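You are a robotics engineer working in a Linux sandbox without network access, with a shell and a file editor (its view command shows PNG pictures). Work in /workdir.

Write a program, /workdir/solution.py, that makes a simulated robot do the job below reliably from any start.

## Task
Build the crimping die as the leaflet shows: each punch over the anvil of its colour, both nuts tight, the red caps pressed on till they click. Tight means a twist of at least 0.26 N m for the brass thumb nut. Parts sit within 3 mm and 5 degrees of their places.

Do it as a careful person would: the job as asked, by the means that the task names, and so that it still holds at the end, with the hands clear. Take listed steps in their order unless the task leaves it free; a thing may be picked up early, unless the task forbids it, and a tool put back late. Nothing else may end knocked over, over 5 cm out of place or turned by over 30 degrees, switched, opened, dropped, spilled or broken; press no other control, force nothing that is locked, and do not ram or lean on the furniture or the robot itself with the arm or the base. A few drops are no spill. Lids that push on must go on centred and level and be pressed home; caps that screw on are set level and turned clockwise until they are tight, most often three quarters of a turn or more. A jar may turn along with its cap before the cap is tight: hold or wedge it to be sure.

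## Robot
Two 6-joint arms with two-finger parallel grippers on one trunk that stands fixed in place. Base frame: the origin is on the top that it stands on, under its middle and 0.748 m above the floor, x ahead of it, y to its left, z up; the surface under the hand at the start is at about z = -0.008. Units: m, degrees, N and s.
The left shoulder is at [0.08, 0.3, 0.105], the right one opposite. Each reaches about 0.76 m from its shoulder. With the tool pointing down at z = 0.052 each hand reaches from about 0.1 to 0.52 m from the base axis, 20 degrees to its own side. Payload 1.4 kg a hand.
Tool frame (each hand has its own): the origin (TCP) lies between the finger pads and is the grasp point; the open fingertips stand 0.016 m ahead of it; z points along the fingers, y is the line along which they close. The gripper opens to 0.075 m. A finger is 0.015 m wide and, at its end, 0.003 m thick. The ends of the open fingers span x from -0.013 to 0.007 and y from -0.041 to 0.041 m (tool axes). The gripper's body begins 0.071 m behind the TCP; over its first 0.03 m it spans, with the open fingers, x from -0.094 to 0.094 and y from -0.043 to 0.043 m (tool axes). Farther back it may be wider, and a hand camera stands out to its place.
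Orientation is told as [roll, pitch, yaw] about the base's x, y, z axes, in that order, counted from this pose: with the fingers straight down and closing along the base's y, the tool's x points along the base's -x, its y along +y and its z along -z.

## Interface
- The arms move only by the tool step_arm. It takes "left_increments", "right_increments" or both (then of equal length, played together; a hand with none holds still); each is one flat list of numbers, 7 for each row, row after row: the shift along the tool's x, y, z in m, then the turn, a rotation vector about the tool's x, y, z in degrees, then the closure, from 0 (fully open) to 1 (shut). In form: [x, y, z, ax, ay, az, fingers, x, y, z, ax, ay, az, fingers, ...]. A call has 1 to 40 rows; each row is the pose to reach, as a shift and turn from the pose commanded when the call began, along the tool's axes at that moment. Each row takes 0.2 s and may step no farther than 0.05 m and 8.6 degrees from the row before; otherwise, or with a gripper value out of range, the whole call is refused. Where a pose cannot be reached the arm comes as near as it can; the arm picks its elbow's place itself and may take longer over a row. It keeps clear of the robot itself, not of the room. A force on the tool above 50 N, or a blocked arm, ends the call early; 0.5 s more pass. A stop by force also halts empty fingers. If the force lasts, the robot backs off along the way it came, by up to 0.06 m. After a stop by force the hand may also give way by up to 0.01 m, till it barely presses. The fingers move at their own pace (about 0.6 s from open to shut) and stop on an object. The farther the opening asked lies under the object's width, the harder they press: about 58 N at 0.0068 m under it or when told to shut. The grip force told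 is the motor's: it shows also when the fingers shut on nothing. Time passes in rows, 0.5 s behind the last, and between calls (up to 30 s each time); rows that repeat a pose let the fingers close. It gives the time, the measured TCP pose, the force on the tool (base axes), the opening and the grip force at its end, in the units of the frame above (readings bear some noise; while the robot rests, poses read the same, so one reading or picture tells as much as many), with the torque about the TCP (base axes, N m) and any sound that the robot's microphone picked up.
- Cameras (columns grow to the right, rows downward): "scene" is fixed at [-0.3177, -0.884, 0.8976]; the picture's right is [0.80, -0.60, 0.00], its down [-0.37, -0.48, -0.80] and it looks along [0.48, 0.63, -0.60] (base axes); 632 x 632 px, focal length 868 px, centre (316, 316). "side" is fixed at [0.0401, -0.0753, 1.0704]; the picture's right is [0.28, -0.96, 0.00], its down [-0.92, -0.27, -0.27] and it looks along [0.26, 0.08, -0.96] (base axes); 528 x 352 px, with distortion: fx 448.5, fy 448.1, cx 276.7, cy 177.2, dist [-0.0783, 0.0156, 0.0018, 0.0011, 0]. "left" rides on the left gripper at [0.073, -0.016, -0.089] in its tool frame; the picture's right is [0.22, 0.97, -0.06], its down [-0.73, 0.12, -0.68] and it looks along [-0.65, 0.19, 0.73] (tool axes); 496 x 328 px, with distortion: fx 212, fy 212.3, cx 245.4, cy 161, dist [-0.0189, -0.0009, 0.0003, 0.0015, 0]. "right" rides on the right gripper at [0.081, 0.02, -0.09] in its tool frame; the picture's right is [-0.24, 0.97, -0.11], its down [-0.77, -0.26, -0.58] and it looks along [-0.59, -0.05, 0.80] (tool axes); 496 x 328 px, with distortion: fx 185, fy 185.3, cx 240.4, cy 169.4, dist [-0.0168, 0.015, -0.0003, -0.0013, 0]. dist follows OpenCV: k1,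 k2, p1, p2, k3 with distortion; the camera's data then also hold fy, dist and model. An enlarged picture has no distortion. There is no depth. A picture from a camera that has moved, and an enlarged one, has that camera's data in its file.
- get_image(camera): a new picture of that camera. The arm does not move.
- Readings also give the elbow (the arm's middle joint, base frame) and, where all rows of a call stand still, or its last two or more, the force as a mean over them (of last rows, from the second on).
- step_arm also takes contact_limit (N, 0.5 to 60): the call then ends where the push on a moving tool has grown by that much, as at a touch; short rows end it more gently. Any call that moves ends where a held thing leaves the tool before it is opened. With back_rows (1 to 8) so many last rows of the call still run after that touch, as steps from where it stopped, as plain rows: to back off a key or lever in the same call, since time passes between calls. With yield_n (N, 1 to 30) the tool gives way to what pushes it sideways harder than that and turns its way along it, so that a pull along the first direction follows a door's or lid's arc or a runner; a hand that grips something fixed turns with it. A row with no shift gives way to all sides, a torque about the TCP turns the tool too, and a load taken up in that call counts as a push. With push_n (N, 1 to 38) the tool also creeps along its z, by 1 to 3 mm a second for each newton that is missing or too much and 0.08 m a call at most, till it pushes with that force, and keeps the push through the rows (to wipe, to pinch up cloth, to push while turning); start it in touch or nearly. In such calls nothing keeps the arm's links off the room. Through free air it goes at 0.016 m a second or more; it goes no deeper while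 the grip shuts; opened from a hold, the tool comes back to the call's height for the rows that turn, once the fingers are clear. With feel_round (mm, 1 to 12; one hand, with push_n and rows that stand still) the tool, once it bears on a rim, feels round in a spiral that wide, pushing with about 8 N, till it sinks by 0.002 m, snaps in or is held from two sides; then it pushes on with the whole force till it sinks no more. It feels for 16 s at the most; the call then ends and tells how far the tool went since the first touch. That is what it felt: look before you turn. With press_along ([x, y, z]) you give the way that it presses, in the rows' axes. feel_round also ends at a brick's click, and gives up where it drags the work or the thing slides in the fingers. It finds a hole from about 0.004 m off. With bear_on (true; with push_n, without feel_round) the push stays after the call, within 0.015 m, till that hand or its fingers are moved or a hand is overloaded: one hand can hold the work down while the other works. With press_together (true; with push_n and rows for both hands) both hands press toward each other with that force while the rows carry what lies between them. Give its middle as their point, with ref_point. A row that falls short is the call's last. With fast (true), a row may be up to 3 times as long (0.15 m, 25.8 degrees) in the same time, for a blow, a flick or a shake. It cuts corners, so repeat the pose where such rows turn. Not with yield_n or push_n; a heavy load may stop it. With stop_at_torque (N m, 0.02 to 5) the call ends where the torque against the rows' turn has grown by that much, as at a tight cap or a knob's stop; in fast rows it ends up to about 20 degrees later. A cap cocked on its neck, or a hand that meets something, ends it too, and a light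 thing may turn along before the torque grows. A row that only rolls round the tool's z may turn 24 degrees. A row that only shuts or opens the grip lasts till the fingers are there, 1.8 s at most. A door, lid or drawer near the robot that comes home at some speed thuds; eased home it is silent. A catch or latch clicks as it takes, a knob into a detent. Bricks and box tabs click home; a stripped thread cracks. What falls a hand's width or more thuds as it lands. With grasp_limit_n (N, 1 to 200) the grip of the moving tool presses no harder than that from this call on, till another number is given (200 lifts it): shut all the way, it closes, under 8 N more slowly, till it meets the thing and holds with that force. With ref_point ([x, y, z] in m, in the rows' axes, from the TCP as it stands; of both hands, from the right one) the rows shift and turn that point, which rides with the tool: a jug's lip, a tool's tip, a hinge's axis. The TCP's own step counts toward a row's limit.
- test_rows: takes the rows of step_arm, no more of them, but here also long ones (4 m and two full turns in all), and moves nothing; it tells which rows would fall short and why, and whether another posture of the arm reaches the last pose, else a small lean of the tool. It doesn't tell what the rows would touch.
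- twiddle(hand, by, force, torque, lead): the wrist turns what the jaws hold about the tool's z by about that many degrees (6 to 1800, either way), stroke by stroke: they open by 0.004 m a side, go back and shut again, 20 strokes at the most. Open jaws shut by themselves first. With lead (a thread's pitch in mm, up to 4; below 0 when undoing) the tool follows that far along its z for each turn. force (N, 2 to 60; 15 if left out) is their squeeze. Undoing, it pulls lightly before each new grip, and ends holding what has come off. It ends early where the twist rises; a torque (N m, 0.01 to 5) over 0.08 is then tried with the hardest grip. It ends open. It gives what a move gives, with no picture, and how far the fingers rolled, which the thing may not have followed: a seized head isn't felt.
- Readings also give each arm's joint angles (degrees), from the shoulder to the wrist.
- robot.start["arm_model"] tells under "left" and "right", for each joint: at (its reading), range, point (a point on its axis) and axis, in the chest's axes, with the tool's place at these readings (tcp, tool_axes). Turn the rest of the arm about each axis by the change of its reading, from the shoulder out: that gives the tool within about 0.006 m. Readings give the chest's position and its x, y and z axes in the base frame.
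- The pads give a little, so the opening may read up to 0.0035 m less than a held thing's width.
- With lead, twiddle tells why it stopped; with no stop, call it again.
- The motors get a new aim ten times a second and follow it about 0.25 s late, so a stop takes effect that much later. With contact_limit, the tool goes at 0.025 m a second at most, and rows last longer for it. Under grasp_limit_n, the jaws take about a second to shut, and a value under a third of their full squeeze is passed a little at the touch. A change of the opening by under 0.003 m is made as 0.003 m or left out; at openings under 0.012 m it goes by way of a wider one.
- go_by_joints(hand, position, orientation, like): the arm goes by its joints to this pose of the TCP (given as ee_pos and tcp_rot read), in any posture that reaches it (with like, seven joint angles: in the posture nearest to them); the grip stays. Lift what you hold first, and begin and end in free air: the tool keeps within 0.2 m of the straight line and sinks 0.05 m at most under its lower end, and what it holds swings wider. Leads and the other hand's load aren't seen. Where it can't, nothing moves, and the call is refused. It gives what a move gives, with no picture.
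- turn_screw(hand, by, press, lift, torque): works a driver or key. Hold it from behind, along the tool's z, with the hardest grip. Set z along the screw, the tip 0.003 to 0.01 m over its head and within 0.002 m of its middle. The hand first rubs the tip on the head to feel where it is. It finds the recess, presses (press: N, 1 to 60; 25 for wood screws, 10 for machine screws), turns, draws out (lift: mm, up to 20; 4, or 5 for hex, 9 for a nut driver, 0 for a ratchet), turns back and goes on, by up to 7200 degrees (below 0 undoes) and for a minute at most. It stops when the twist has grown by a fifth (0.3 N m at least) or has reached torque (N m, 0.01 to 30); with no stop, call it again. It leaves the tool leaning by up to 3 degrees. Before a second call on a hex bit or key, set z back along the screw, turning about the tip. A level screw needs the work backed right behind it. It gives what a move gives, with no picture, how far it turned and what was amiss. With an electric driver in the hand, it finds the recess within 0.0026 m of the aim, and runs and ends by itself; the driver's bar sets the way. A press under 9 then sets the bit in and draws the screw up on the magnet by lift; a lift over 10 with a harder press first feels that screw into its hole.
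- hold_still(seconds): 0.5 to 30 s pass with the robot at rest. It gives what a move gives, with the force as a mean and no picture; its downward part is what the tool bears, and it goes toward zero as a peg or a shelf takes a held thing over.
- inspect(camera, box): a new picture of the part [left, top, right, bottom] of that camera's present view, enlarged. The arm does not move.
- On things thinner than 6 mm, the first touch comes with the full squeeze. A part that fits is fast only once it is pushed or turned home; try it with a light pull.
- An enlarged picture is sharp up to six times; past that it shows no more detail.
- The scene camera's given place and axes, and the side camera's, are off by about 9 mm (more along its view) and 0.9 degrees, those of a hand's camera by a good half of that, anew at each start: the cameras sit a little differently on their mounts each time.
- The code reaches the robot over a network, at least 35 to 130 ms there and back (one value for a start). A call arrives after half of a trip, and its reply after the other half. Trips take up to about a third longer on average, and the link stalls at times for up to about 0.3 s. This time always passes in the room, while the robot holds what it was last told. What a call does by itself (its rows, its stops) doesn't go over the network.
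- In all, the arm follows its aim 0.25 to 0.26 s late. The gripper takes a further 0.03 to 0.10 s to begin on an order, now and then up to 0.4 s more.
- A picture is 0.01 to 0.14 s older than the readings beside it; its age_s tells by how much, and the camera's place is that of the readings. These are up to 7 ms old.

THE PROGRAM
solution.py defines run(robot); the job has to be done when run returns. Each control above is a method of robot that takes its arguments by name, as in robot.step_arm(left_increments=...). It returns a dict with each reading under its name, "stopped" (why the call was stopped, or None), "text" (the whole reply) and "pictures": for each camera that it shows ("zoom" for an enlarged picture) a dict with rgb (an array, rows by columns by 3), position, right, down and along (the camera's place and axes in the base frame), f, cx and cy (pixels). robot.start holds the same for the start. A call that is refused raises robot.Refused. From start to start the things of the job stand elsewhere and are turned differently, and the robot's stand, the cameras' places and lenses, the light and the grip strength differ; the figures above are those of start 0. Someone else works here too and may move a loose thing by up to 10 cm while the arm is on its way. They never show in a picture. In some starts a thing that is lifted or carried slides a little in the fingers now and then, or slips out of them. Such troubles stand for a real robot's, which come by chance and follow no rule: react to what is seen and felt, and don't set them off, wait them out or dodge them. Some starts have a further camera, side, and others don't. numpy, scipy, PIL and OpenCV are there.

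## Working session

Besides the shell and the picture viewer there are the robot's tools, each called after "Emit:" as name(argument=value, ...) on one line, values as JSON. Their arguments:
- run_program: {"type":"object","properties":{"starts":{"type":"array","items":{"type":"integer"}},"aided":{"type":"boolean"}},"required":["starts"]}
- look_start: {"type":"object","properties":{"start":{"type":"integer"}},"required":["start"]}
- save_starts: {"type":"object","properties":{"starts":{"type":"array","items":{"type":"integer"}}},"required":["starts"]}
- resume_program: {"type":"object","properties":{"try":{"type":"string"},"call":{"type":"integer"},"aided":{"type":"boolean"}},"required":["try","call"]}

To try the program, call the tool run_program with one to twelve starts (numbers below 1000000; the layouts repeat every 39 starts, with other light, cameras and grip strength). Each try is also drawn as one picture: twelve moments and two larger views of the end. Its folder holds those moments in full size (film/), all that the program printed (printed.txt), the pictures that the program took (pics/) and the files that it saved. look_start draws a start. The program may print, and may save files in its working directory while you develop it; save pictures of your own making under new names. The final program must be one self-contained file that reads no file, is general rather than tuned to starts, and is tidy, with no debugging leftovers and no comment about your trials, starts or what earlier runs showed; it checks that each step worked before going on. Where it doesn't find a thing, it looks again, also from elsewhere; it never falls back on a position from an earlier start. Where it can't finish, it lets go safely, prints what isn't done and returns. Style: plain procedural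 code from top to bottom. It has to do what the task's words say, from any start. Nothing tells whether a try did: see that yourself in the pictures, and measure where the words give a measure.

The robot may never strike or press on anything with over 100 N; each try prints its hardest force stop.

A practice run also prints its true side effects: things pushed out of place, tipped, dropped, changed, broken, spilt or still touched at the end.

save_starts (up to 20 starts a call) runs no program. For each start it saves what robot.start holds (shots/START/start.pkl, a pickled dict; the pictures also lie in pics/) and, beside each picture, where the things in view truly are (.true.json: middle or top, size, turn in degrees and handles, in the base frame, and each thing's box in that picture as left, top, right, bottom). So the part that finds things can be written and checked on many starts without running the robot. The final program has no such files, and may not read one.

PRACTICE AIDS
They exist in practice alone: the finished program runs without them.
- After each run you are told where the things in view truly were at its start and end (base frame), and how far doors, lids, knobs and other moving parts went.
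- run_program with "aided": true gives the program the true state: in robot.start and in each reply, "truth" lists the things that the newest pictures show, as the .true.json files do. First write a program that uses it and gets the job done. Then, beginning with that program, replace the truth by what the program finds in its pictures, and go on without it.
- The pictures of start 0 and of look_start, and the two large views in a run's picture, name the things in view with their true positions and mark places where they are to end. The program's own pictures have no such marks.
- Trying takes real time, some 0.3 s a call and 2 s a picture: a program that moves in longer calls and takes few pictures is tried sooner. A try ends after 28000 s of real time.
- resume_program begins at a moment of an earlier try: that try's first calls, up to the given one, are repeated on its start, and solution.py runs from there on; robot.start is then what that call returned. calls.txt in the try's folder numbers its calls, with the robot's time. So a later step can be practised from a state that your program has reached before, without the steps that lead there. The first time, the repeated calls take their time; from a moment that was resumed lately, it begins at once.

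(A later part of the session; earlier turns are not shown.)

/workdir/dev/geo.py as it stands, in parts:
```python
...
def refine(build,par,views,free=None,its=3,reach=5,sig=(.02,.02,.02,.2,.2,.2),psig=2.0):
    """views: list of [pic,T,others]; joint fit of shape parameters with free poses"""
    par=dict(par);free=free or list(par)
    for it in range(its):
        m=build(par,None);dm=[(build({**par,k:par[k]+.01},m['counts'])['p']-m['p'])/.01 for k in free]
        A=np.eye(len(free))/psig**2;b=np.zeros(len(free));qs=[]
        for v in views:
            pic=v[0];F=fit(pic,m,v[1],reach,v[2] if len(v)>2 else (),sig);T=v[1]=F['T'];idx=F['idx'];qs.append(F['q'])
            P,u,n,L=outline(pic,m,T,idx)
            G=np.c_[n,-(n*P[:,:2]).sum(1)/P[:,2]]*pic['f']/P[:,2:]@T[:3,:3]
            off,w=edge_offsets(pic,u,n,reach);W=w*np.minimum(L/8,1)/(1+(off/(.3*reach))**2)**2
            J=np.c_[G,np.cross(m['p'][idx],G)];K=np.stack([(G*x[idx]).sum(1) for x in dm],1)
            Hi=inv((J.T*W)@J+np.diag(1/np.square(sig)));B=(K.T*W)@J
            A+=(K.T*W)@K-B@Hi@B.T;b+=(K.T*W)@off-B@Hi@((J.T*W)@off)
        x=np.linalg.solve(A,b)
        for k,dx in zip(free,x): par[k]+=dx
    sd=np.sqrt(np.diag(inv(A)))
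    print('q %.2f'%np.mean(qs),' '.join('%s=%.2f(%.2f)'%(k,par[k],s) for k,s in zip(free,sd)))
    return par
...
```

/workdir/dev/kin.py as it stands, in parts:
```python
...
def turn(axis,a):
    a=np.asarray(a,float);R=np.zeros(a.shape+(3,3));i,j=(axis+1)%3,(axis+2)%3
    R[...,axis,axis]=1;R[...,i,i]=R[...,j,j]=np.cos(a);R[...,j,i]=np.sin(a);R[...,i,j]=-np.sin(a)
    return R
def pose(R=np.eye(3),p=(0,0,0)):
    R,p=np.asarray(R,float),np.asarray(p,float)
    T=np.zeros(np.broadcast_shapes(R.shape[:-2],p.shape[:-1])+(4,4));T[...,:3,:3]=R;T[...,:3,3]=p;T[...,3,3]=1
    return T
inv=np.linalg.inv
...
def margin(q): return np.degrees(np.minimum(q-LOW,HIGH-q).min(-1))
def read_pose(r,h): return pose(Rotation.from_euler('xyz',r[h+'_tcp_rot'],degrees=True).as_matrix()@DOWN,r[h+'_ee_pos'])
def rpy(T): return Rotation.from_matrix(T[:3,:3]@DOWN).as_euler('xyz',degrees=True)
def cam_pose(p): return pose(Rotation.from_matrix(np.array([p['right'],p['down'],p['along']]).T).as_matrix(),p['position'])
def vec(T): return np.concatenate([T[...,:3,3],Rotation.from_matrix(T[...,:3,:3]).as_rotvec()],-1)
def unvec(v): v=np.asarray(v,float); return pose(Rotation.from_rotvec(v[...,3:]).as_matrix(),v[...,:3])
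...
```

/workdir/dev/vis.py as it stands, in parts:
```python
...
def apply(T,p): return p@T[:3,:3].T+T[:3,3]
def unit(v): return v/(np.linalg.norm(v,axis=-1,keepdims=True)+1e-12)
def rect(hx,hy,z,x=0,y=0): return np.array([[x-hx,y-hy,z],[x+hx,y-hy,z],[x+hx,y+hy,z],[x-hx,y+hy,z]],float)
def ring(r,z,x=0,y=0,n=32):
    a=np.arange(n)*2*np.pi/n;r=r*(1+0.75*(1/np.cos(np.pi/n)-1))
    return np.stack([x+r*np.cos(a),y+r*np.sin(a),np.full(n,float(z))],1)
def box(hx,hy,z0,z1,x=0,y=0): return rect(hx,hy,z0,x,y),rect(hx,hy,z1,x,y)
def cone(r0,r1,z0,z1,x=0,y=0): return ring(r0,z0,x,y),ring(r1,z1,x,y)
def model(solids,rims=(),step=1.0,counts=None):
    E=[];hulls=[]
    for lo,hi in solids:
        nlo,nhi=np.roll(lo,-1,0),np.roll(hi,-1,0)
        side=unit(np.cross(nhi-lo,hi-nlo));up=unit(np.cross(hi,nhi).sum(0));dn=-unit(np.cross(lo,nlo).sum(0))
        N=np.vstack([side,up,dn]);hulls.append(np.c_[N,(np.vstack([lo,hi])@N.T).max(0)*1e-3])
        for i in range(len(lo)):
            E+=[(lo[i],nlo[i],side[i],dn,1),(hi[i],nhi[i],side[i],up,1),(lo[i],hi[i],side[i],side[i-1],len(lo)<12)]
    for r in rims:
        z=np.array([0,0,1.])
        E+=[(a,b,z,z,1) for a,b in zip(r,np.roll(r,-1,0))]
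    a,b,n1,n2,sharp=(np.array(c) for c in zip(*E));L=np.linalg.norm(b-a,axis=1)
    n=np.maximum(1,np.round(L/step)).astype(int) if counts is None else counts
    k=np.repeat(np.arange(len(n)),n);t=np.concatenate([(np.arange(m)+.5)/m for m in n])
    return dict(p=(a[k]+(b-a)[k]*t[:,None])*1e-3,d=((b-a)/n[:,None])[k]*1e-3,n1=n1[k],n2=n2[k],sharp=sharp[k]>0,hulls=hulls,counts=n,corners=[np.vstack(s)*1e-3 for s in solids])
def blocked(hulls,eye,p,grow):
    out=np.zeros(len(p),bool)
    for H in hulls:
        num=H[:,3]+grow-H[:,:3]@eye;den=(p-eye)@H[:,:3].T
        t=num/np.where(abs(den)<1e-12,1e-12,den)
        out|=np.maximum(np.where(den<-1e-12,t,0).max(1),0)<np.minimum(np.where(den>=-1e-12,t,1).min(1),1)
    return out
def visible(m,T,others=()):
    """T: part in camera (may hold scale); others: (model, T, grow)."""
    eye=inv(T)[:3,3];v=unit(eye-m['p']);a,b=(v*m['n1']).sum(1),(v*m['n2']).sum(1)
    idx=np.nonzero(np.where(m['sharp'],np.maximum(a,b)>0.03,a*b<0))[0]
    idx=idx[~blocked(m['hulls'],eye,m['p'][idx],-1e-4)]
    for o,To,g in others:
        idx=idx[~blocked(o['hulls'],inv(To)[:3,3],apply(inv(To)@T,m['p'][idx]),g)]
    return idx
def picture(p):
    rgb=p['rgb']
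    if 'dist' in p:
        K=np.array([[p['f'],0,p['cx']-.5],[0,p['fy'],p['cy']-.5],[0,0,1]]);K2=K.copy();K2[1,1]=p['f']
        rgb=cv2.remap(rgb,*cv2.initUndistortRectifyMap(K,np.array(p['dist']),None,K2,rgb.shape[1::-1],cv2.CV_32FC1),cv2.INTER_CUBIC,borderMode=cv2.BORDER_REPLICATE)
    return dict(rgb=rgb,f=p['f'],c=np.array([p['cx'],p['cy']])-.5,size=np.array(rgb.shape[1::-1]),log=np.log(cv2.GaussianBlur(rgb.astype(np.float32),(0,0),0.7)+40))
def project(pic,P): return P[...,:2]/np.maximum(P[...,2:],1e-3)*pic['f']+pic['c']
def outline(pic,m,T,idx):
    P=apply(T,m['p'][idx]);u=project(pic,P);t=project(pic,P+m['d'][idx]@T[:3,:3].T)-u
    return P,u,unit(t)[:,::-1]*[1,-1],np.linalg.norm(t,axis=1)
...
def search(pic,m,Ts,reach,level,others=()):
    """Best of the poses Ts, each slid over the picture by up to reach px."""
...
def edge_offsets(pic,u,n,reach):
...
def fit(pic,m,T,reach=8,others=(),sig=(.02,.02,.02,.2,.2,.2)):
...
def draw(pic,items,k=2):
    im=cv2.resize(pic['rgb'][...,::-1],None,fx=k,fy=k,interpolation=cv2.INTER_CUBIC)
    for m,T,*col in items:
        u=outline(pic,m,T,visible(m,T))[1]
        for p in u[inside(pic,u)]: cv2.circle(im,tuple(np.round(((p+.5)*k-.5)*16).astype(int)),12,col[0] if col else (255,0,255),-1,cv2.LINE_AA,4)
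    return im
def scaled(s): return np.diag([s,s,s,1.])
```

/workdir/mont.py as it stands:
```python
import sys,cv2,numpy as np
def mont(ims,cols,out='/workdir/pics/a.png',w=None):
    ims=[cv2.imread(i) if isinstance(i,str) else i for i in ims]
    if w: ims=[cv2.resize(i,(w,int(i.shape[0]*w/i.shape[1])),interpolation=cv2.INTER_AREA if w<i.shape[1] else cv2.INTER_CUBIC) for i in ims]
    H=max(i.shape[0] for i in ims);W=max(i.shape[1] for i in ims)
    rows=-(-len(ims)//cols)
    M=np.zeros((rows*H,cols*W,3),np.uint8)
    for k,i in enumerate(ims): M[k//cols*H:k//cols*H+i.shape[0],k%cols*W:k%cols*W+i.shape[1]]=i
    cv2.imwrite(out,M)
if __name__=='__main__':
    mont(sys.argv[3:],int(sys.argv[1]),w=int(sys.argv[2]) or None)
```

View /workdir/pics/a.png

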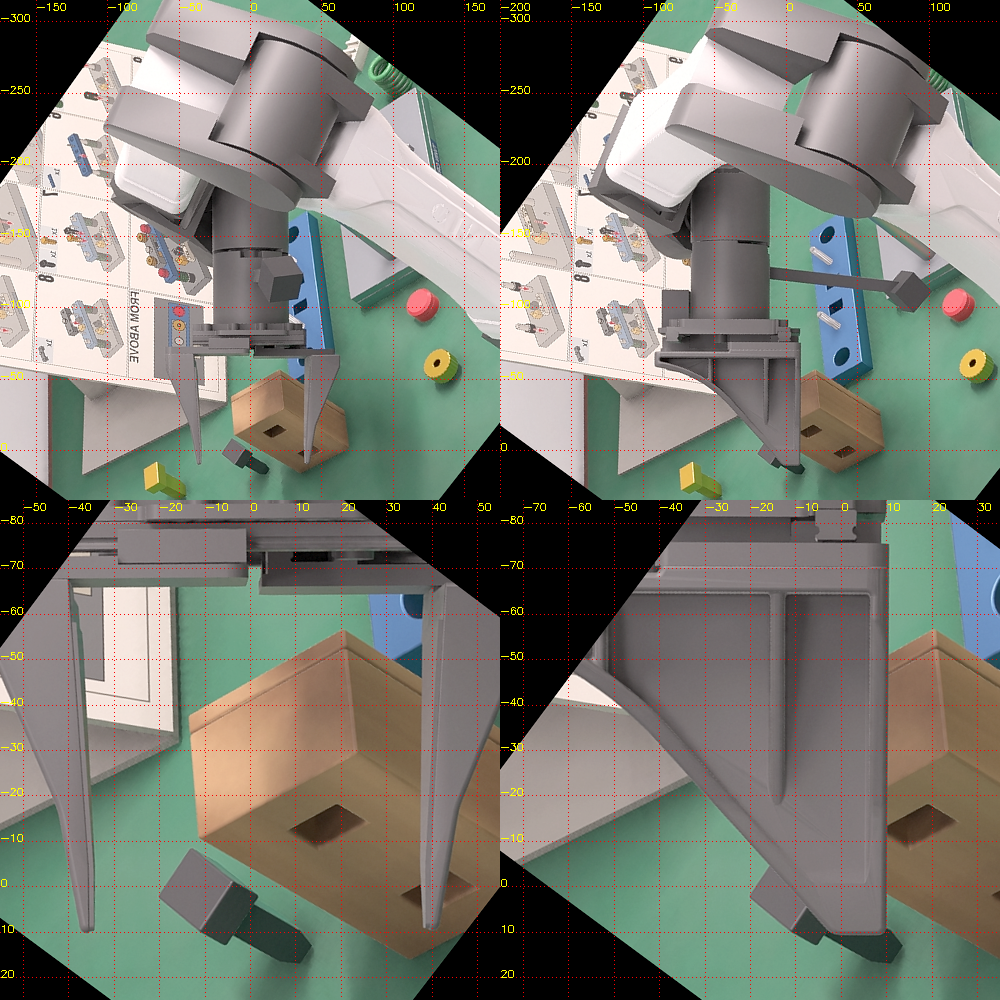

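```bash
cd /workdir/dev && cat > t6.py <<'E'
from geo import *
import pickle,sys,time;sys.path.insert(0,'..')
from mont import mont
ims=[]
ds=[pickle.load(open(f'../runs/006_start{s}/data.pkl','rb')) for s in (0,15)]
def upright(pic,T,size,n=250):
    c=apply(T,np.array([0,0,size[2]/2]));z=unit(c);x=unit(np.cross(z,T[:3,2]));y=np.cross(z,x);r=max(size)*.6+.004
    A,B=np.meshgrid(np.linspace(-r,r,n),np.linspace(-r,r,n));u=project(pic,c+A[...,None]*x+B[...,None]*y).astype(np.float32)
    return cv2.remap(pic['rgb'][...,::-1],u[...,0],u[...,1],cv2.INTER_CUBIC)
if __name__=='__main__':
  for nm in ['gold anvil','gold punch','brass thumb nut','red pillar cap','green die spring','white terminal guide','clamp bridge']:
    L=[x for d in ds for x in d['D'] if x['t']['name']==nm and x['zoom']][:4]
    ims.append([upright(picture(x['zoom']),inv(x['C'])@x['W'],x['t']['size']) for x in (L*2)[:4]])
  mont([c[i] for i in range(4) for c in ims],7)
  mont([f['zoom']['rgb'][...,::-1] for f in [ds[0]['FG'][i] for i in (0,2,4)]+[ds[1]['FG'][i] for i in (5,7,9)]],3,'../pics/b.png')
E
python3 t6.py
```

```text
(no output)
```

View /workdir/pics/a.png

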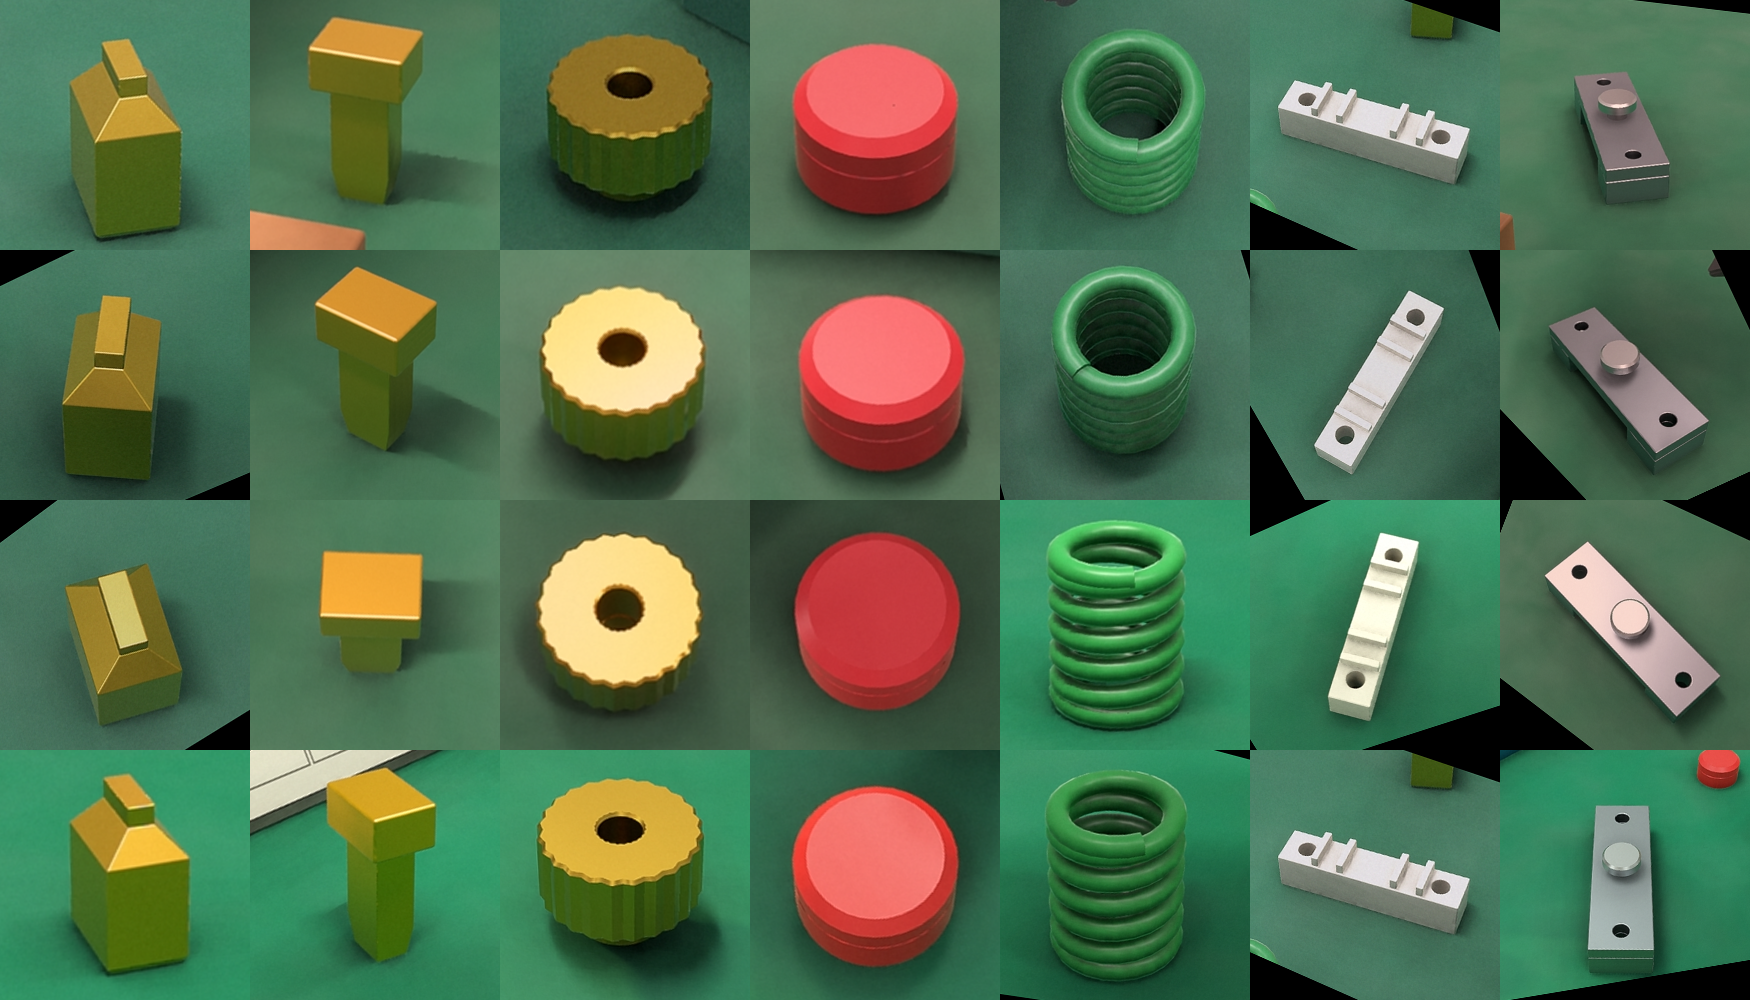

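View /workdir/pics/b.png

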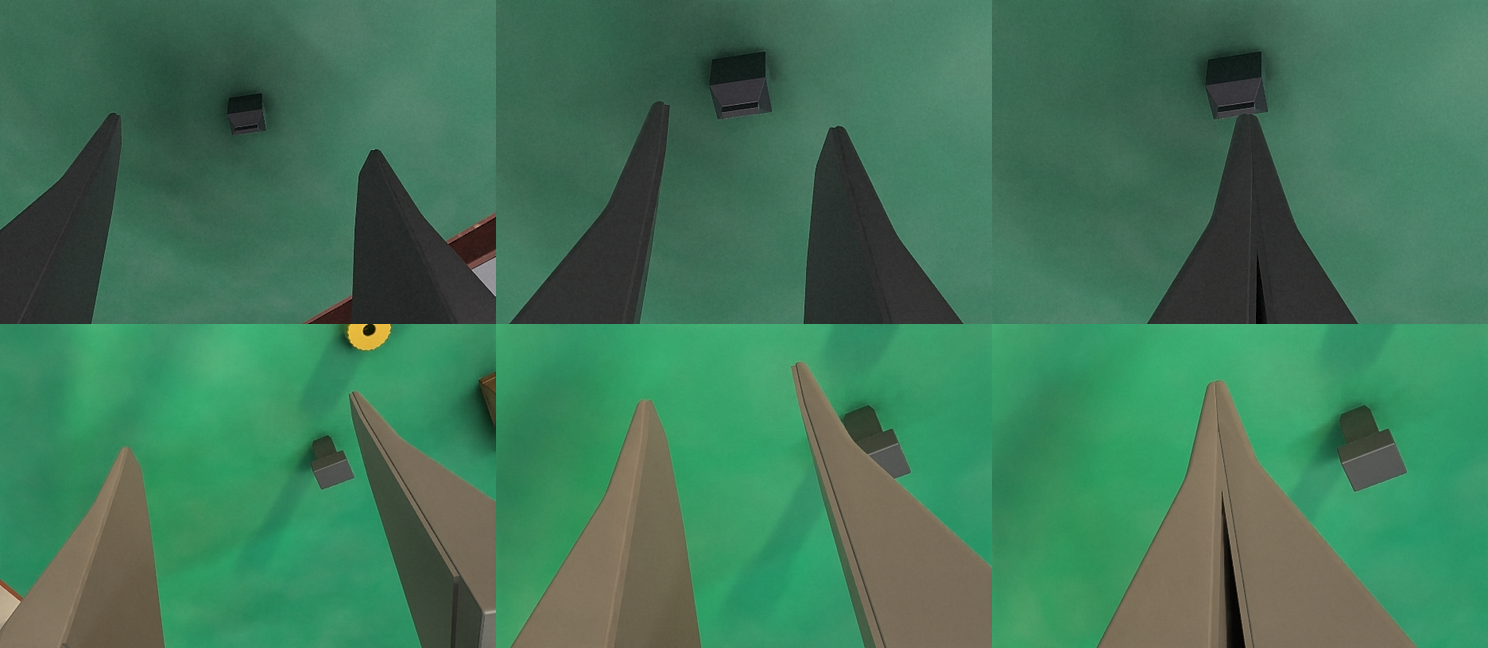

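```bash
cd /workdir/dev && python3 - <<'E'
s=open('vis.py').read()
s=s.replace("def model(solids,rims=(),step=1.0,counts=None):","def model(solids,rims=(),step=1.0,counts=None,wire=0):")
s=s.replace("""            E+=[(lo[i],nlo[i],side[i],dn,1),(hi[i],nhi[i],side[i],up,1),(lo[i],hi[i],side[i],side[i-1],len(lo)<12)]""","""            E+=[(lo[i],nlo[i],side[i],dn,1,0)]*fl[0]+[(hi[i],nhi[i],side[i],up,1,0)]*fl[1]+[(lo[i],hi[i],side[i],side[i-1],len(lo)<12,0)]""")
s=s.replace("for lo,hi in solids:\n","for lo,hi,*fl in solids:\n        fl=fl or (1,1)\n")
s=s.replace("E+=[(a,b,z,z,1) for a,b in zip(r,np.roll(r,-1,0))]","E+=[(a,b,z,z,1,w) for a,b in zip(r,np.roll(r,-1,0)) for w in ((wire,-wire) if wire else (0,))]")
s=s.replace("a,b,n1,n2,sharp=","a,b,n1,n2,sharp,rho=").replace("hulls=hulls,","rho=rho[k]*1e-3,hulls=hulls,").replace("np.vstack(s)*1e-3","np.vstack(s[:2])*1e-3")
s=s.replace("def visible(","""def points(m,T,idx):
    p=m['p'][idx]
    return p+m['rho'][idx,None]*unit(np.cross(m['d'][idx],p-inv(T)[:3,3])) if m['rho'].any() else p
def visible(""").replace("blocked(m['hulls'],eye,m['p'][idx],","blocked(m['hulls'],eye,points(m,T,idx),").replace("P=apply(T,m['p'][idx])","P=apply(T,points(m,T,idx))")
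open('vis.py','w').write(s)
s=open('geo.py').read()
s=s.replace("dm=[(build({**par,k:par[k]+.01},m['counts'])['p']-m['p'])/.01 for k in free]","dm=[build({**par,k:par[k]+.01},m['counts']) for k in free]").replace("(G*x[idx]).sum(1)","(G*(points(x,T,idx)-points(m,T,idx))/.01).sum(1)")
s=s.replace("T=v[1]=F['T']","T=F['T'];v[1]=T if sig[0]>.005 else v[1]").replace("Hi@((J.T*W)@off)","Hi@((J.T*W)@off-vec(inv(v[1])@T)/np.square(sig))")
open('geo.py','w').write(s)
E
cat > t7.py <<'E'
from t6 import *
B={}
B['anvil']=(lambda p,c:model([box(p['x'],p['y'],0,p['z1']),(rect(p['x'],p['y'],p['z1']),rect(p['x2'],p['y2'],p['z2'])),box(p['x2'],p['y2'],p['z2'],p['z3'])],[],1,c),dict(x=8,y=11,z1=22,x2=2.5,y2=8,z2=29,z3=32))
B['punch']=(lambda p,c:model([(rect(p['x0'],p['y0'],0),rect(p['x1'],p['y1'],p['z0']),1,0),box(p['x1'],p['y1'],p['z0'],p['z1'])+(0,0),box(p['x'],p['y'],p['z1'],p['z2'])],[],1,c),dict(x0=3.5,y0=6,z0=6,x1=5,y1=7,z1=33,x=8,y=11,z2=41))
B['nut']=(lambda p,c:model([cone(p['r0'],p['r0'],0,p['z0']),cone(p['r'],p['r'],p['z0'],p['z'])],[ring(p['ri'],p['z'])],1,c),dict(r0=8,z0=6,r=12.3,z=18,ri=3.4))
B['cap']=(lambda p,c:model([cone(p['r'],p['r'],0,p['z0']),cone(p['r'],p['rt'],p['z0'],p['z'])],[],1,c),dict(z0=11.5,r=12,z=14,rt=9.5))
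B['collar']=(lambda p,c:model([cone(p['r'],p['r'],0,p['z'])],[ring(p['ri'],p['z'])],1,c),dict(r=13,z=18,ri=9))
B['spring']=(lambda p,c:model([cone(p['r'],p['r'],4,28)+(0,0)],[ring(p['R'],p['z']),ring(p['R'],p['z0'])],1,c,p['w']),dict(r=13.1,z=31.8,z0=2.2,R=11.2,w=2.2))
B['guide']=(lambda p,c:model([box(p['x'],p['y'],0,p['z'])]+[box(p['t'],p['y'],p['z'],p['z2'],g*p[k]) for g in(-1,1) for k in 'ab'],[ring(p['r'],p['z'],g*p['c']) for g in(-1,1)],1,c),dict(x=32,y=7,z=14,z2=18,t=1,a=10,b=18,r=3.3,c=24))
B['bridge']=(lambda p,c:model([box(p['x'],p['y'],p['z0'],p['z'])]+[box((p['x']-p['f'])/2,p['y'],0,p['z0'],g*(p['x']+p['f'])/2) for g in(-1,1)]+[cone(5,5,p['z'],p['k0']),cone(p['kr'],p['kr'],p['k0'],p['k1']),cone(p['kr'],p['kt'],p['k1'],p['k2'])],[ring(p['r'],p['z'],g*p['c']) for g in(-1,1)],1,c),dict(x=46,y=14,z0=9,z=15,f=26,k0=23,k1=27,k2=28,kr=9,kt=8,r=3.8,c=35))
B['plate']=(lambda p,c:model([box(p['x'],p['y'],0,p['z'])]+[s for g in(-1,1) for s in (cone(p['sr'],p['sr'],p['z'],p['s1'],g*p['c']),cone(p['sr'],p['st'],p['s1'],p['s2'],g*p['c']))],[r for g in(-1,1) for r in (ring(p['r'],p['z'],g*p['h']),rect(p['kx'],p['ky'],p['z'],g*p['k']))],1.5,c),dict(x=84,y=20,z=14,sr=3,st=2,s1=41,s2=42,c=35,r=9,h=68,kx=5.8,ky=7.8,k=14))
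ims=[]
for k,(b,p) in B.items():
    V=[];sig=(.0015,.0015,.0002,.002,.002,.03)
    for d in ds:
        for x in d['D']:
            if x['t']['name'].endswith(k) and x['zoom']:
                z=x['zoom'];pic=picture(z);T=inv(x['C'])@x['W']@scaled(d['s']);m=b(p,None)
                F=fit(pic,m,search(pic,m,[T],14,1)[1],8,sig=sig)
                Wn=x['C']@F['T'];e=x['C'][:3,3];o=Wn[:3,3];o=e+(o-e)*e[2]/(e[2]-o[2]);T=inv(x['C'])@pose(turn(2,np.arctan2(Wn[1,0],Wn[0,0])),o)@scaled(d['s'])
                if F['q']>.2:V.append([pic,T])
    print(k,len(V),end=' ')
    import io,contextlib
    with contextlib.redirect_stdout(io.StringIO()): p=refine(b,p,V,its=5,reach=9,sig=sig);p=refine(b,p,V,its=5,reach=5,sig=sig)
    p=refine(b,p,V,its=5,reach=3,sig=sig)
    v=V[min(1,len(V)-1)];ims.append(draw(v[0],[(b(p,None),fit(v[0],b(p,None),v[1],4,sig=sig)['T'])],1)[:,85:411])
mont(ims,5)
E
python3 t7.py
```

```text
anvil 11 q 0.62 x=8.00(0.01) y=10.97(0.02) z1=21.00(0.06) x2=2.45(0.02) y2=7.00(0.03) z2=27.41(0.08) z3=30.72(0.08)
punch 11 q 0.78 x0=3.82(0.09) y0=5.41(0.08) z0=8.09(0.34) x1=4.93(0.03) y1=6.95(0.03) z1=30.47(0.11) x=7.88(0.02) y=10.85(0.02) z2=40.80(0.10)
nut 7 q 0.62 r0=6.12(0.48) z0=6.49(0.47) r=11.96(0.03) z=18.22(0.44) ri=3.51(0.03)
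cap 7 q 0.92 z0=11.61(0.04) r=12.06(0.01) z=13.65(0.05) rt=10.03(0.02)
collar 3 q 0.83 r=12.94(0.02) z=17.14(0.07) ri=8.49(0.03)
spring 7 q 0.63 r=13.31(0.04) z=31.53(0.39) z0=2.09(0.47) R=11.16(0.03) w=2.22(0.01)
guide 3 q 0.82 x=32.06(0.04) y=7.01(0.02) z=13.41(0.09) z2=17.36(0.13) t=1.11(0.03) a=9.53(0.03) b=18.56(0.04) r=3.13(0.04) c=24.08(0.06)
bridge 5 q 0.53 x=45.77(0.07) y=13.82(0.03) z0=11.72(0.21) z=17.31(0.21) f=26.22(0.31) k0=25.01(0.27) k1=25.01(0.25) k2=27.59(0.24) kr=7.47(0.12) kt=7.98(0.06) r=3.71(0.06) c=36.01(0.10)
plate 6 q 0.86 x=83.69(0.09) y=19.70(0.04) z=15.41(0.11) sr=2.31(0.08) st=1.94(0.15) s1=41.64(0.23) s2=41.92(0.26) c=36.17(0.09) r=8.78(0.07) h=67.99(0.11) kx=5.72(0.09) ky=7.65(0.12) k=14.00(0.09)
```

View /workdir/pics/a.png

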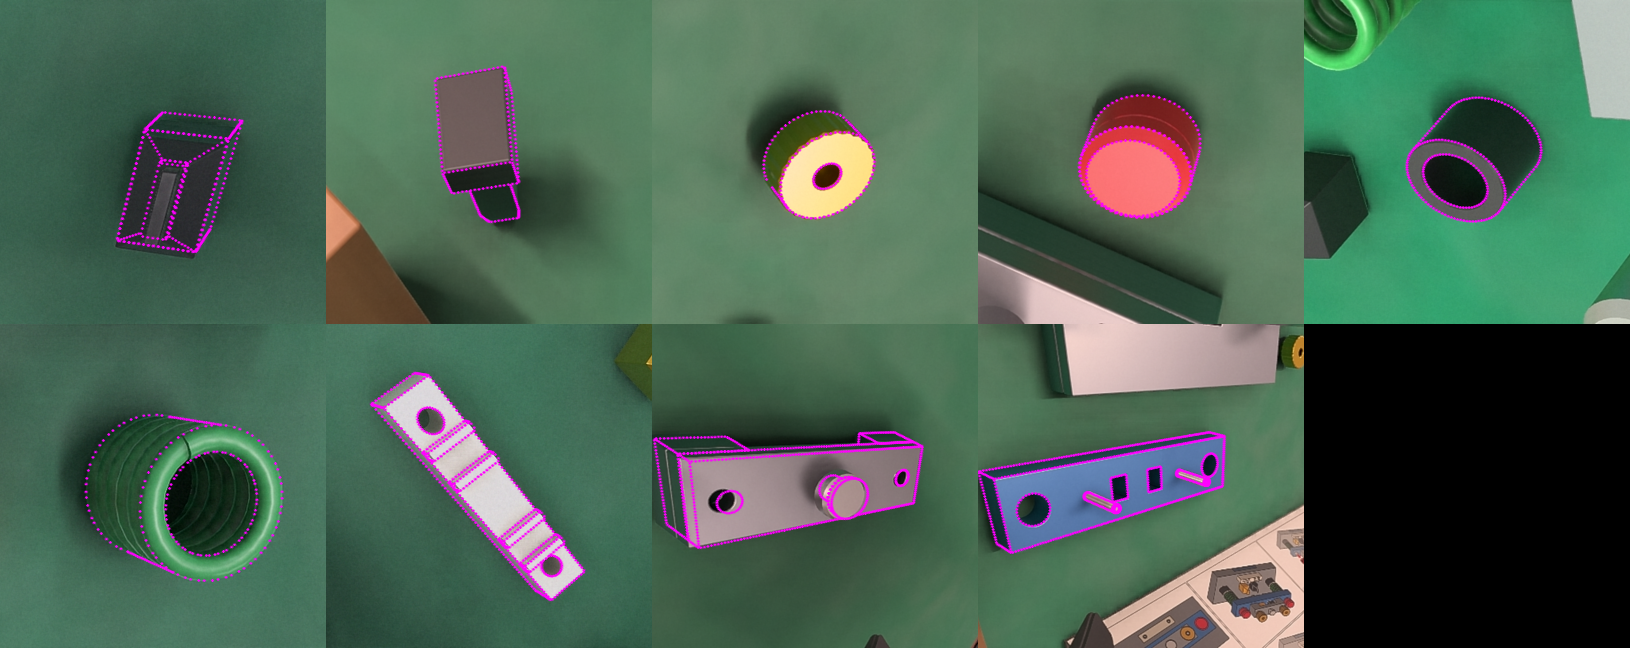

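```bash
cd /workdir/dev && cat > t8.py <<'E'
from t6 import *
np.set_printoptions(suppress=True,linewidth=170,precision=2)
def fing(p,w,c=None):
    L=[(-58,p['b2'],p['i2'],p['t2']),(p['z1'],p['b1'],p['i1'],p['t1']),(16,p['b0'],p['i0'],p['t0'])];s=[]
    for g in(-1,1):
        R=[rect((7-b)/2,(t-i)/2,z,(7+b)/2,g*(w*500+(t+i)/2)) for z,b,i,t in L]
        s+=[(R[0],R[1],0,0),(R[1],R[2],0,1)]
    m=model(s,[],1,c);m['sharp'][:]=False
    return m
p=dict(b2=-74,i2=2,t2=23,z1=-12,b1=-30,i1=.3,t1=6.5,b0=-4,i0=0,t0=2.3)
sets=[]
for d in ds:
    for h in SIDE:
        c=d['cal'][h];roll=pose(p=-TOOL)@pose(turn(2,c[11]))@pose(p=TOOL)
        T=inv(unvec(c[6:12])@d['X'][h])@roll
        sets.append([[(picture(f['zoom']),f['w']) for f in d['FG'] if f['h']==h],T,T])
print([w for _,w in sets[0][0]])
K=list(p)
for reach in (14,14,10,10,6,6,4,4,3,3,3):
    n=len(K)+6*len(sets);A=np.diag([1/9]*len(K)+[1e4,1e4,1e4,1e4,1e4,1e4]*len(sets));b=np.zeros(n);es=[]
    for j,(V,T,_) in enumerate(sets):
        for pic,w in V[:4]:
            m=fing(p,w);idx=visible(m,T);P,u,nr,L=outline(pic,m,T,idx)
            G=np.c_[nr,-(nr*P[:,:2]).sum(1)/P[:,2]]*pic['f']/P[:,2:]@T[:3,:3]
            off,ww=edge_offsets(pic,u,nr,reach);W=ww*np.minimum(L/8,1)/(1+(off/(.3*reach))**2)**2
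            J=np.zeros((len(idx),n));J[:,len(K)+6*j:len(K)+6*j+6]=np.c_[G,np.cross(m['p'][idx],G)]
            for i,k in enumerate(K): J[:,i]=(G*(fing({**p,k:p[k]+.01},w,m['counts'])['p']-m['p'])[idx]).sum(1)/.01
            A+=(J.T*W)@J;b+=(J.T*W)@off;es.append(np.median(abs(off[ww>.3])))
    x=np.linalg.solve(A,b)
    for i,k in enumerate(K): p[k]+=x[i]
    for j,s in enumerate(sets): s[1]=s[1]@unvec(x[len(K)+6*j:len(K)+6*j+6])
print({k:round(float(v),2) for k,v in p.items()},np.array(es))
for V,T,T0 in sets: print(pv(inv(T0)@T))
mont([draw(V[i][0],[(fing(p,V[i][1]),T)],1) for V,T,_ in sets[::3] for i in (0,2,4)],3)
E
python3 t8.py
```

```text
[0.0749, 0.0529, 0.0299, 0.0151, 0.0]
{'b2': -69.29, 'i2': 3.74, 't2': 27.49, 'z1': -10.76, 'b1': -28.71, 'i1': 0.7, 't1': 7.69, 'b0': -4.93, 'i0': -0.17, 't0': 2.92} [0.16 0.13 0.25 0.24 0.15 0.16 0.22 0.2  0.16 0.14 0.32 0.27 0.16 0.17 0.26 0.49]
[-0.87 -0.48 -1.8  -0.01 -0.07 -0.19]
[-1.07  0.2  -1.41 -0.1  -0.06  0.3 ]
[-0.92  0.1  -0.79  0.07 -0.13  0.1 ]
[-0.97  0.07 -0.82  0.02 -0.02  0.05]
```

View /workdir/pics/a.png

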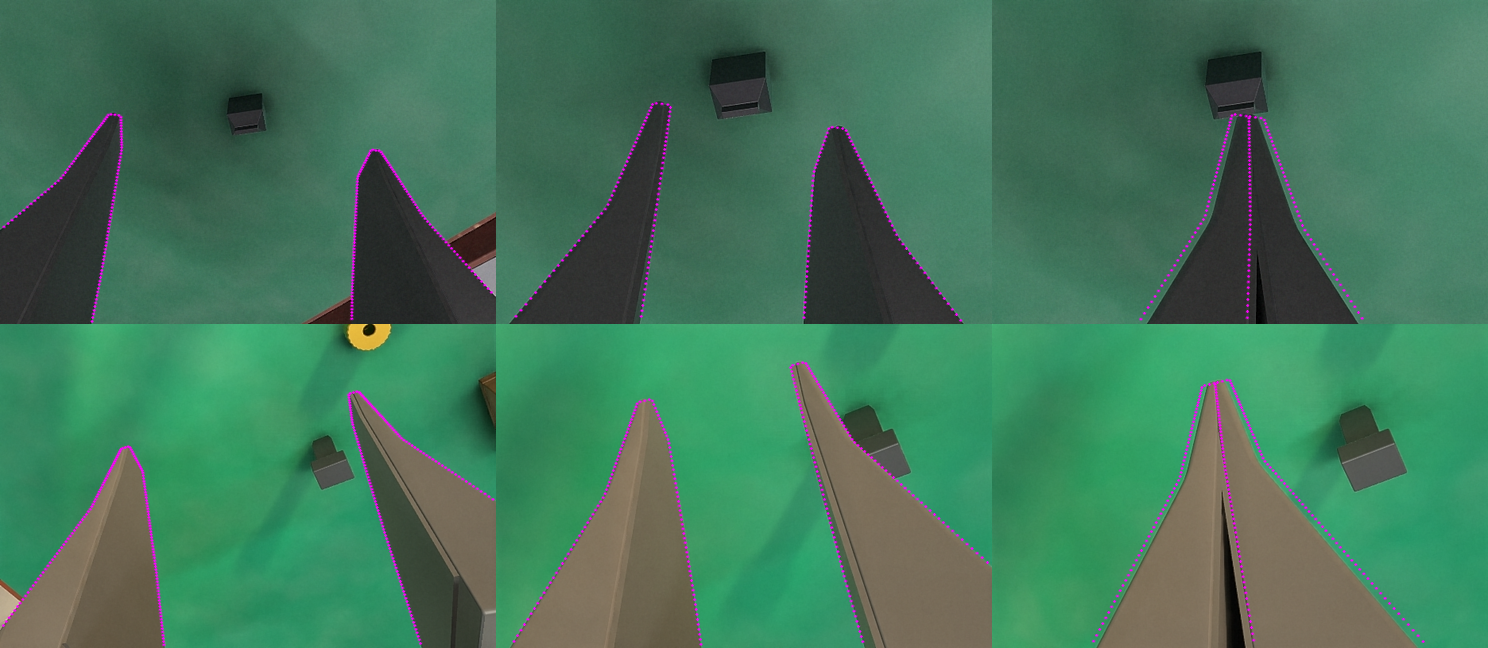

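```bash
cd /workdir
mkdir -p src && cd src && cat > a_geometry.py <<'E'
"""Builds the crimping die.

The arms calibrate themselves on the die shoe, find the parts by fitting their
edges in the hand cameras' pictures, and set them in the leaflet's order.
Poses are 4 x 4 matrices in a world frame whose plane z = 0 is the bench top.
Shapes are drawn in millimetres; everything else is in metres and radians.
"""
from functools import lru_cache
from types import SimpleNamespace

import cv2
import numpy as np
from numpy.linalg import inv, norm
from scipy.spatial.transform import Rotation

S = SimpleNamespace()


# ---------------------------------------------------------------- poses

def turn(axis, angle):
    angle = np.asarray(angle, float)
    i, j = (axis + 1) % 3, (axis + 2) % 3
    T = np.zeros(angle.shape + (4, 4))
    T[..., axis, axis] = T[..., 3, 3] = 1
    T[..., i, i] = T[..., j, j] = np.cos(angle)
    T[..., j, i] = np.sin(angle)
    T[..., i, j] = -np.sin(angle)
    return T


def shift(x=0.0, y=0.0, z=0.0):
    p = np.stack(np.broadcast_arrays(x, y, z), -1)
    T = np.tile(np.eye(4), p.shape[:-1] + (1, 1))
    T[..., :3, 3] = p
    return T


def scaled(s):
    return np.diag([s, s, s, 1.0])


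def vec(T):
    """A pose as its shift and rotation vector."""
    return np.concatenate([T[..., :3, 3], Rotation.from_matrix(T[..., :3, :3]).as_rotvec()], -1)


def unvec(v):
    v = np.array(v, float)
    T = shift(v[..., 0], v[..., 1], v[..., 2])
    T[..., :3, :3] = Rotation.from_rotvec(v[..., 3:]).as_matrix()
    return T


def flat(x, y, yaw=0.0):
    return shift(x, y) @ turn(2, yaw)


def yaw_of(T):
    return np.arctan2(T[1, 0] - T[0, 1], T[0, 0] + T[1, 1])


def tilt_of(T):
    return np.arctan2(norm(T[:2, 2]), T[2, 2])


def apply(T, p):
    return p @ np.swapaxes(T[..., :3, :3], -1, -2) + (T[:3, 3] if T.ndim == 2 else T[..., None, :3, 3])


def unit(v):
    return v / (norm(v, axis=-1, keepdims=True) + 1e-12)


# ---------------------------------------------------------------- the arms

SIDE = {"left": 1, "right": -1}
OTHER = {"left": "right", "right": "left"}
UPPER_ARM, FOREARM, WRIST, CRANK = 0.264, 0.25224, 0.074, np.radians(103.76)
DOWN = np.diag([-1.0, 1, -1, 1])
TOOL = DOWN @ shift(0.044, 0, 0.1663)
JOINT_LOW = np.radians([-148, -88, 2, -88, -88, -118])
JOINT_HIGH = np.radians([148, 118, 175, 88, 88, 118])
SAG = np.radians([0, 1.15, 1.25, 5.0, 6.7, 0])
# How far an arm's foot (6), its joint zeros (5) and its camera (6) may be off.
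ERROR_SPREAD = np.r_[0.012, 0.006, 0.006, np.radians([0.5, 0.7, 0.7, 0.7, 0.7, 4, 3, 3]),
                     0.004, 0.004, 0.006, np.radians([0.5, 0.5, 0.5])]


def foot(hand):
    return shift(0.06, 0.3 * SIDE[hand], 0.1051)


def links(hand, q):
    """Frames of shoulder, elbow, wrist and tool at joint angles q."""
    a = np.moveaxis(np.asarray(q), -1, 0)
    shoulder = foot(hand) @ turn(2, a[0]) @ shift(0.02)
    elbow = shoulder @ turn(1, a[1]) @ shift(z=UPPER_ARM)
    wrist = elbow @ turn(1, a[2] - CRANK) @ shift(FOREARM) @ turn(1, a[3] + CRANK - np.pi)
    tool = wrist @ shift(z=-WRIST) @ turn(0, a[4]) @ turn(2, a[5]) @ TOOL
    return shoulder, elbow, wrist, tool


def solve_arm(hand, T):
    """Joint angles for a tool pose as the robot reads it; out of range if it is too far."""
    M = inv(foot(hand)) @ T @ inv(TOOL)
    swing = np.arctan2(M[..., 1, 3], M[..., 0, 3])
    M = turn(2, -swing) @ M
    pitch = np.arctan2(M[..., 0, 2], M[..., 2, 2])
    r = M[..., 0, 3] - 0.02 + WRIST * np.sin(pitch)
    z = M[..., 2, 3] + WRIST * np.cos(pitch)
    c = (UPPER_ARM ** 2 + r * r + z * z - FOREARM ** 2) / (2 * UPPER_ARM * np.hypot(r, z))
    lift = np.arctan2(r, z) - np.arccos(np.clip(c, -1, 1))
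    bend = np.arctan2(UPPER_ARM * np.cos(lift) - z, r - UPPER_ARM * np.sin(lift)) + CRANK - lift
    bend = np.where(c > 0.99, -1, bend)
    return np.stack([swing, lift, bend, pitch + np.pi - lift - bend,
                     -np.arcsin(np.clip(M[..., 1, 2], -1, 1)),
                     np.arctan2(M[..., 1, 0], M[..., 1, 1])], -1)


def joint_room(q):
    """Degrees left to the nearest joint limit."""
    return np.degrees(np.minimum(q - JOINT_LOW, JOINT_HIGH - q).min(-1))


def sag(q):
    """How far the joints give under the arm's weight, by each one's lever."""
    a = np.moveaxis(q, -1, 0)
    pitch = a[1] + a[2] + a[3] - np.pi
    fore = FOREARM * np.cos(a[1] + a[2] - CRANK)
    return SAG * np.stack([0 * fore, UPPER_ARM * np.sin(a[1]) + fore, fore - WRIST * np.sin(pitch),
                           -(WRIST + 0.04 * np.cos(a[4])) * np.sin(pitch),
                           -0.04 * np.sin(a[4]) * np.cos(pitch), 0 * fore], -1)


def mount(hand, errors):
    return shift(z=0.006) @ foot(hand) @ unvec(errors[:6]) @ inv(foot(hand))


def true_links(hand, q, errors=None):
    errors = S.errors[hand] if errors is None else errors
    return mount(hand, errors) @ np.array(links(hand, q + np.r_[0, errors[6:11]] + sag(q)))


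def true_tool(hand, q, errors=None):
    return true_links(hand, q, errors)[3]


def joints_for(hand, T):
    """The joint readings at which the tool truly stands at T."""
    errors = S.errors[hand]
    q = solve_arm(hand, inv(mount(hand, errors)) @ T) - np.r_[0, errors[6:11]]
    return q - sag(q - sag(q))


def lens(hand, errors=None):
    """The hand camera's pose in its tool's frame."""
    return S.bracket[hand] @ unvec((S.errors[hand] if errors is None else errors)[11:])


def read_tool(hand):
    T = shift(*S.reading[hand + "_ee_pos"])
    T[:3, :3] = Rotation.from_euler("xyz", S.reading[hand + "_tcp_rot"], degrees=True).as_matrix()
    return T @ DOWN


def joints_now(hand):
    return solve_arm(hand, read_tool(hand))


def tool_now(hand):
    return true_tool(hand, joints_now(hand))


def joints_aimed(hand):
    return solve_arm(hand, S.aim[hand])


def tool_aimed(hand):
    return true_tool(hand, joints_aimed(hand))


def opening(hand):
    return S.reading[hand + "_width"]
E
cd ../dev && cat > t9.py <<'E'
from vis import *
import pickle,sys;sys.path.insert(0,'..')
from mont import mont
ims=[]
for st in (4,5,7):
    s=pickle.load(open(f'../shots/{st}/start.pkl','rb'))
    for c in (('scene',) if st!=7 else ('side',)):
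        p=s['pictures'][c];pic=picture(p);T=inv(cam_pose(p))@pose(p=[0,0,-.007])
        m=model([cone(55,55,0,55),(ring(22,90),ring(22,700,-200)),cone(50,50,20,150,60,300),cone(50,50,20,150,60,-300),box(45,100,0,10,60,300),box(45,100,0,10,60,-300)],[],8)
        it=[(m,T)]
        if st in(5,7):
            L=model([(rect(203,93,0),rect(203,2,257,0,45))],[],8)
            it.append((L,T@pose(turn(2,np.radians(-84)),[.605,.18,0] if st==5 else [.588,.072,0])))
        ims.append(draw(pic,it,1 if c=='scene' else 1.2))
mont(ims,3)
E
python3 t9.py
```

```text
(no output)
```

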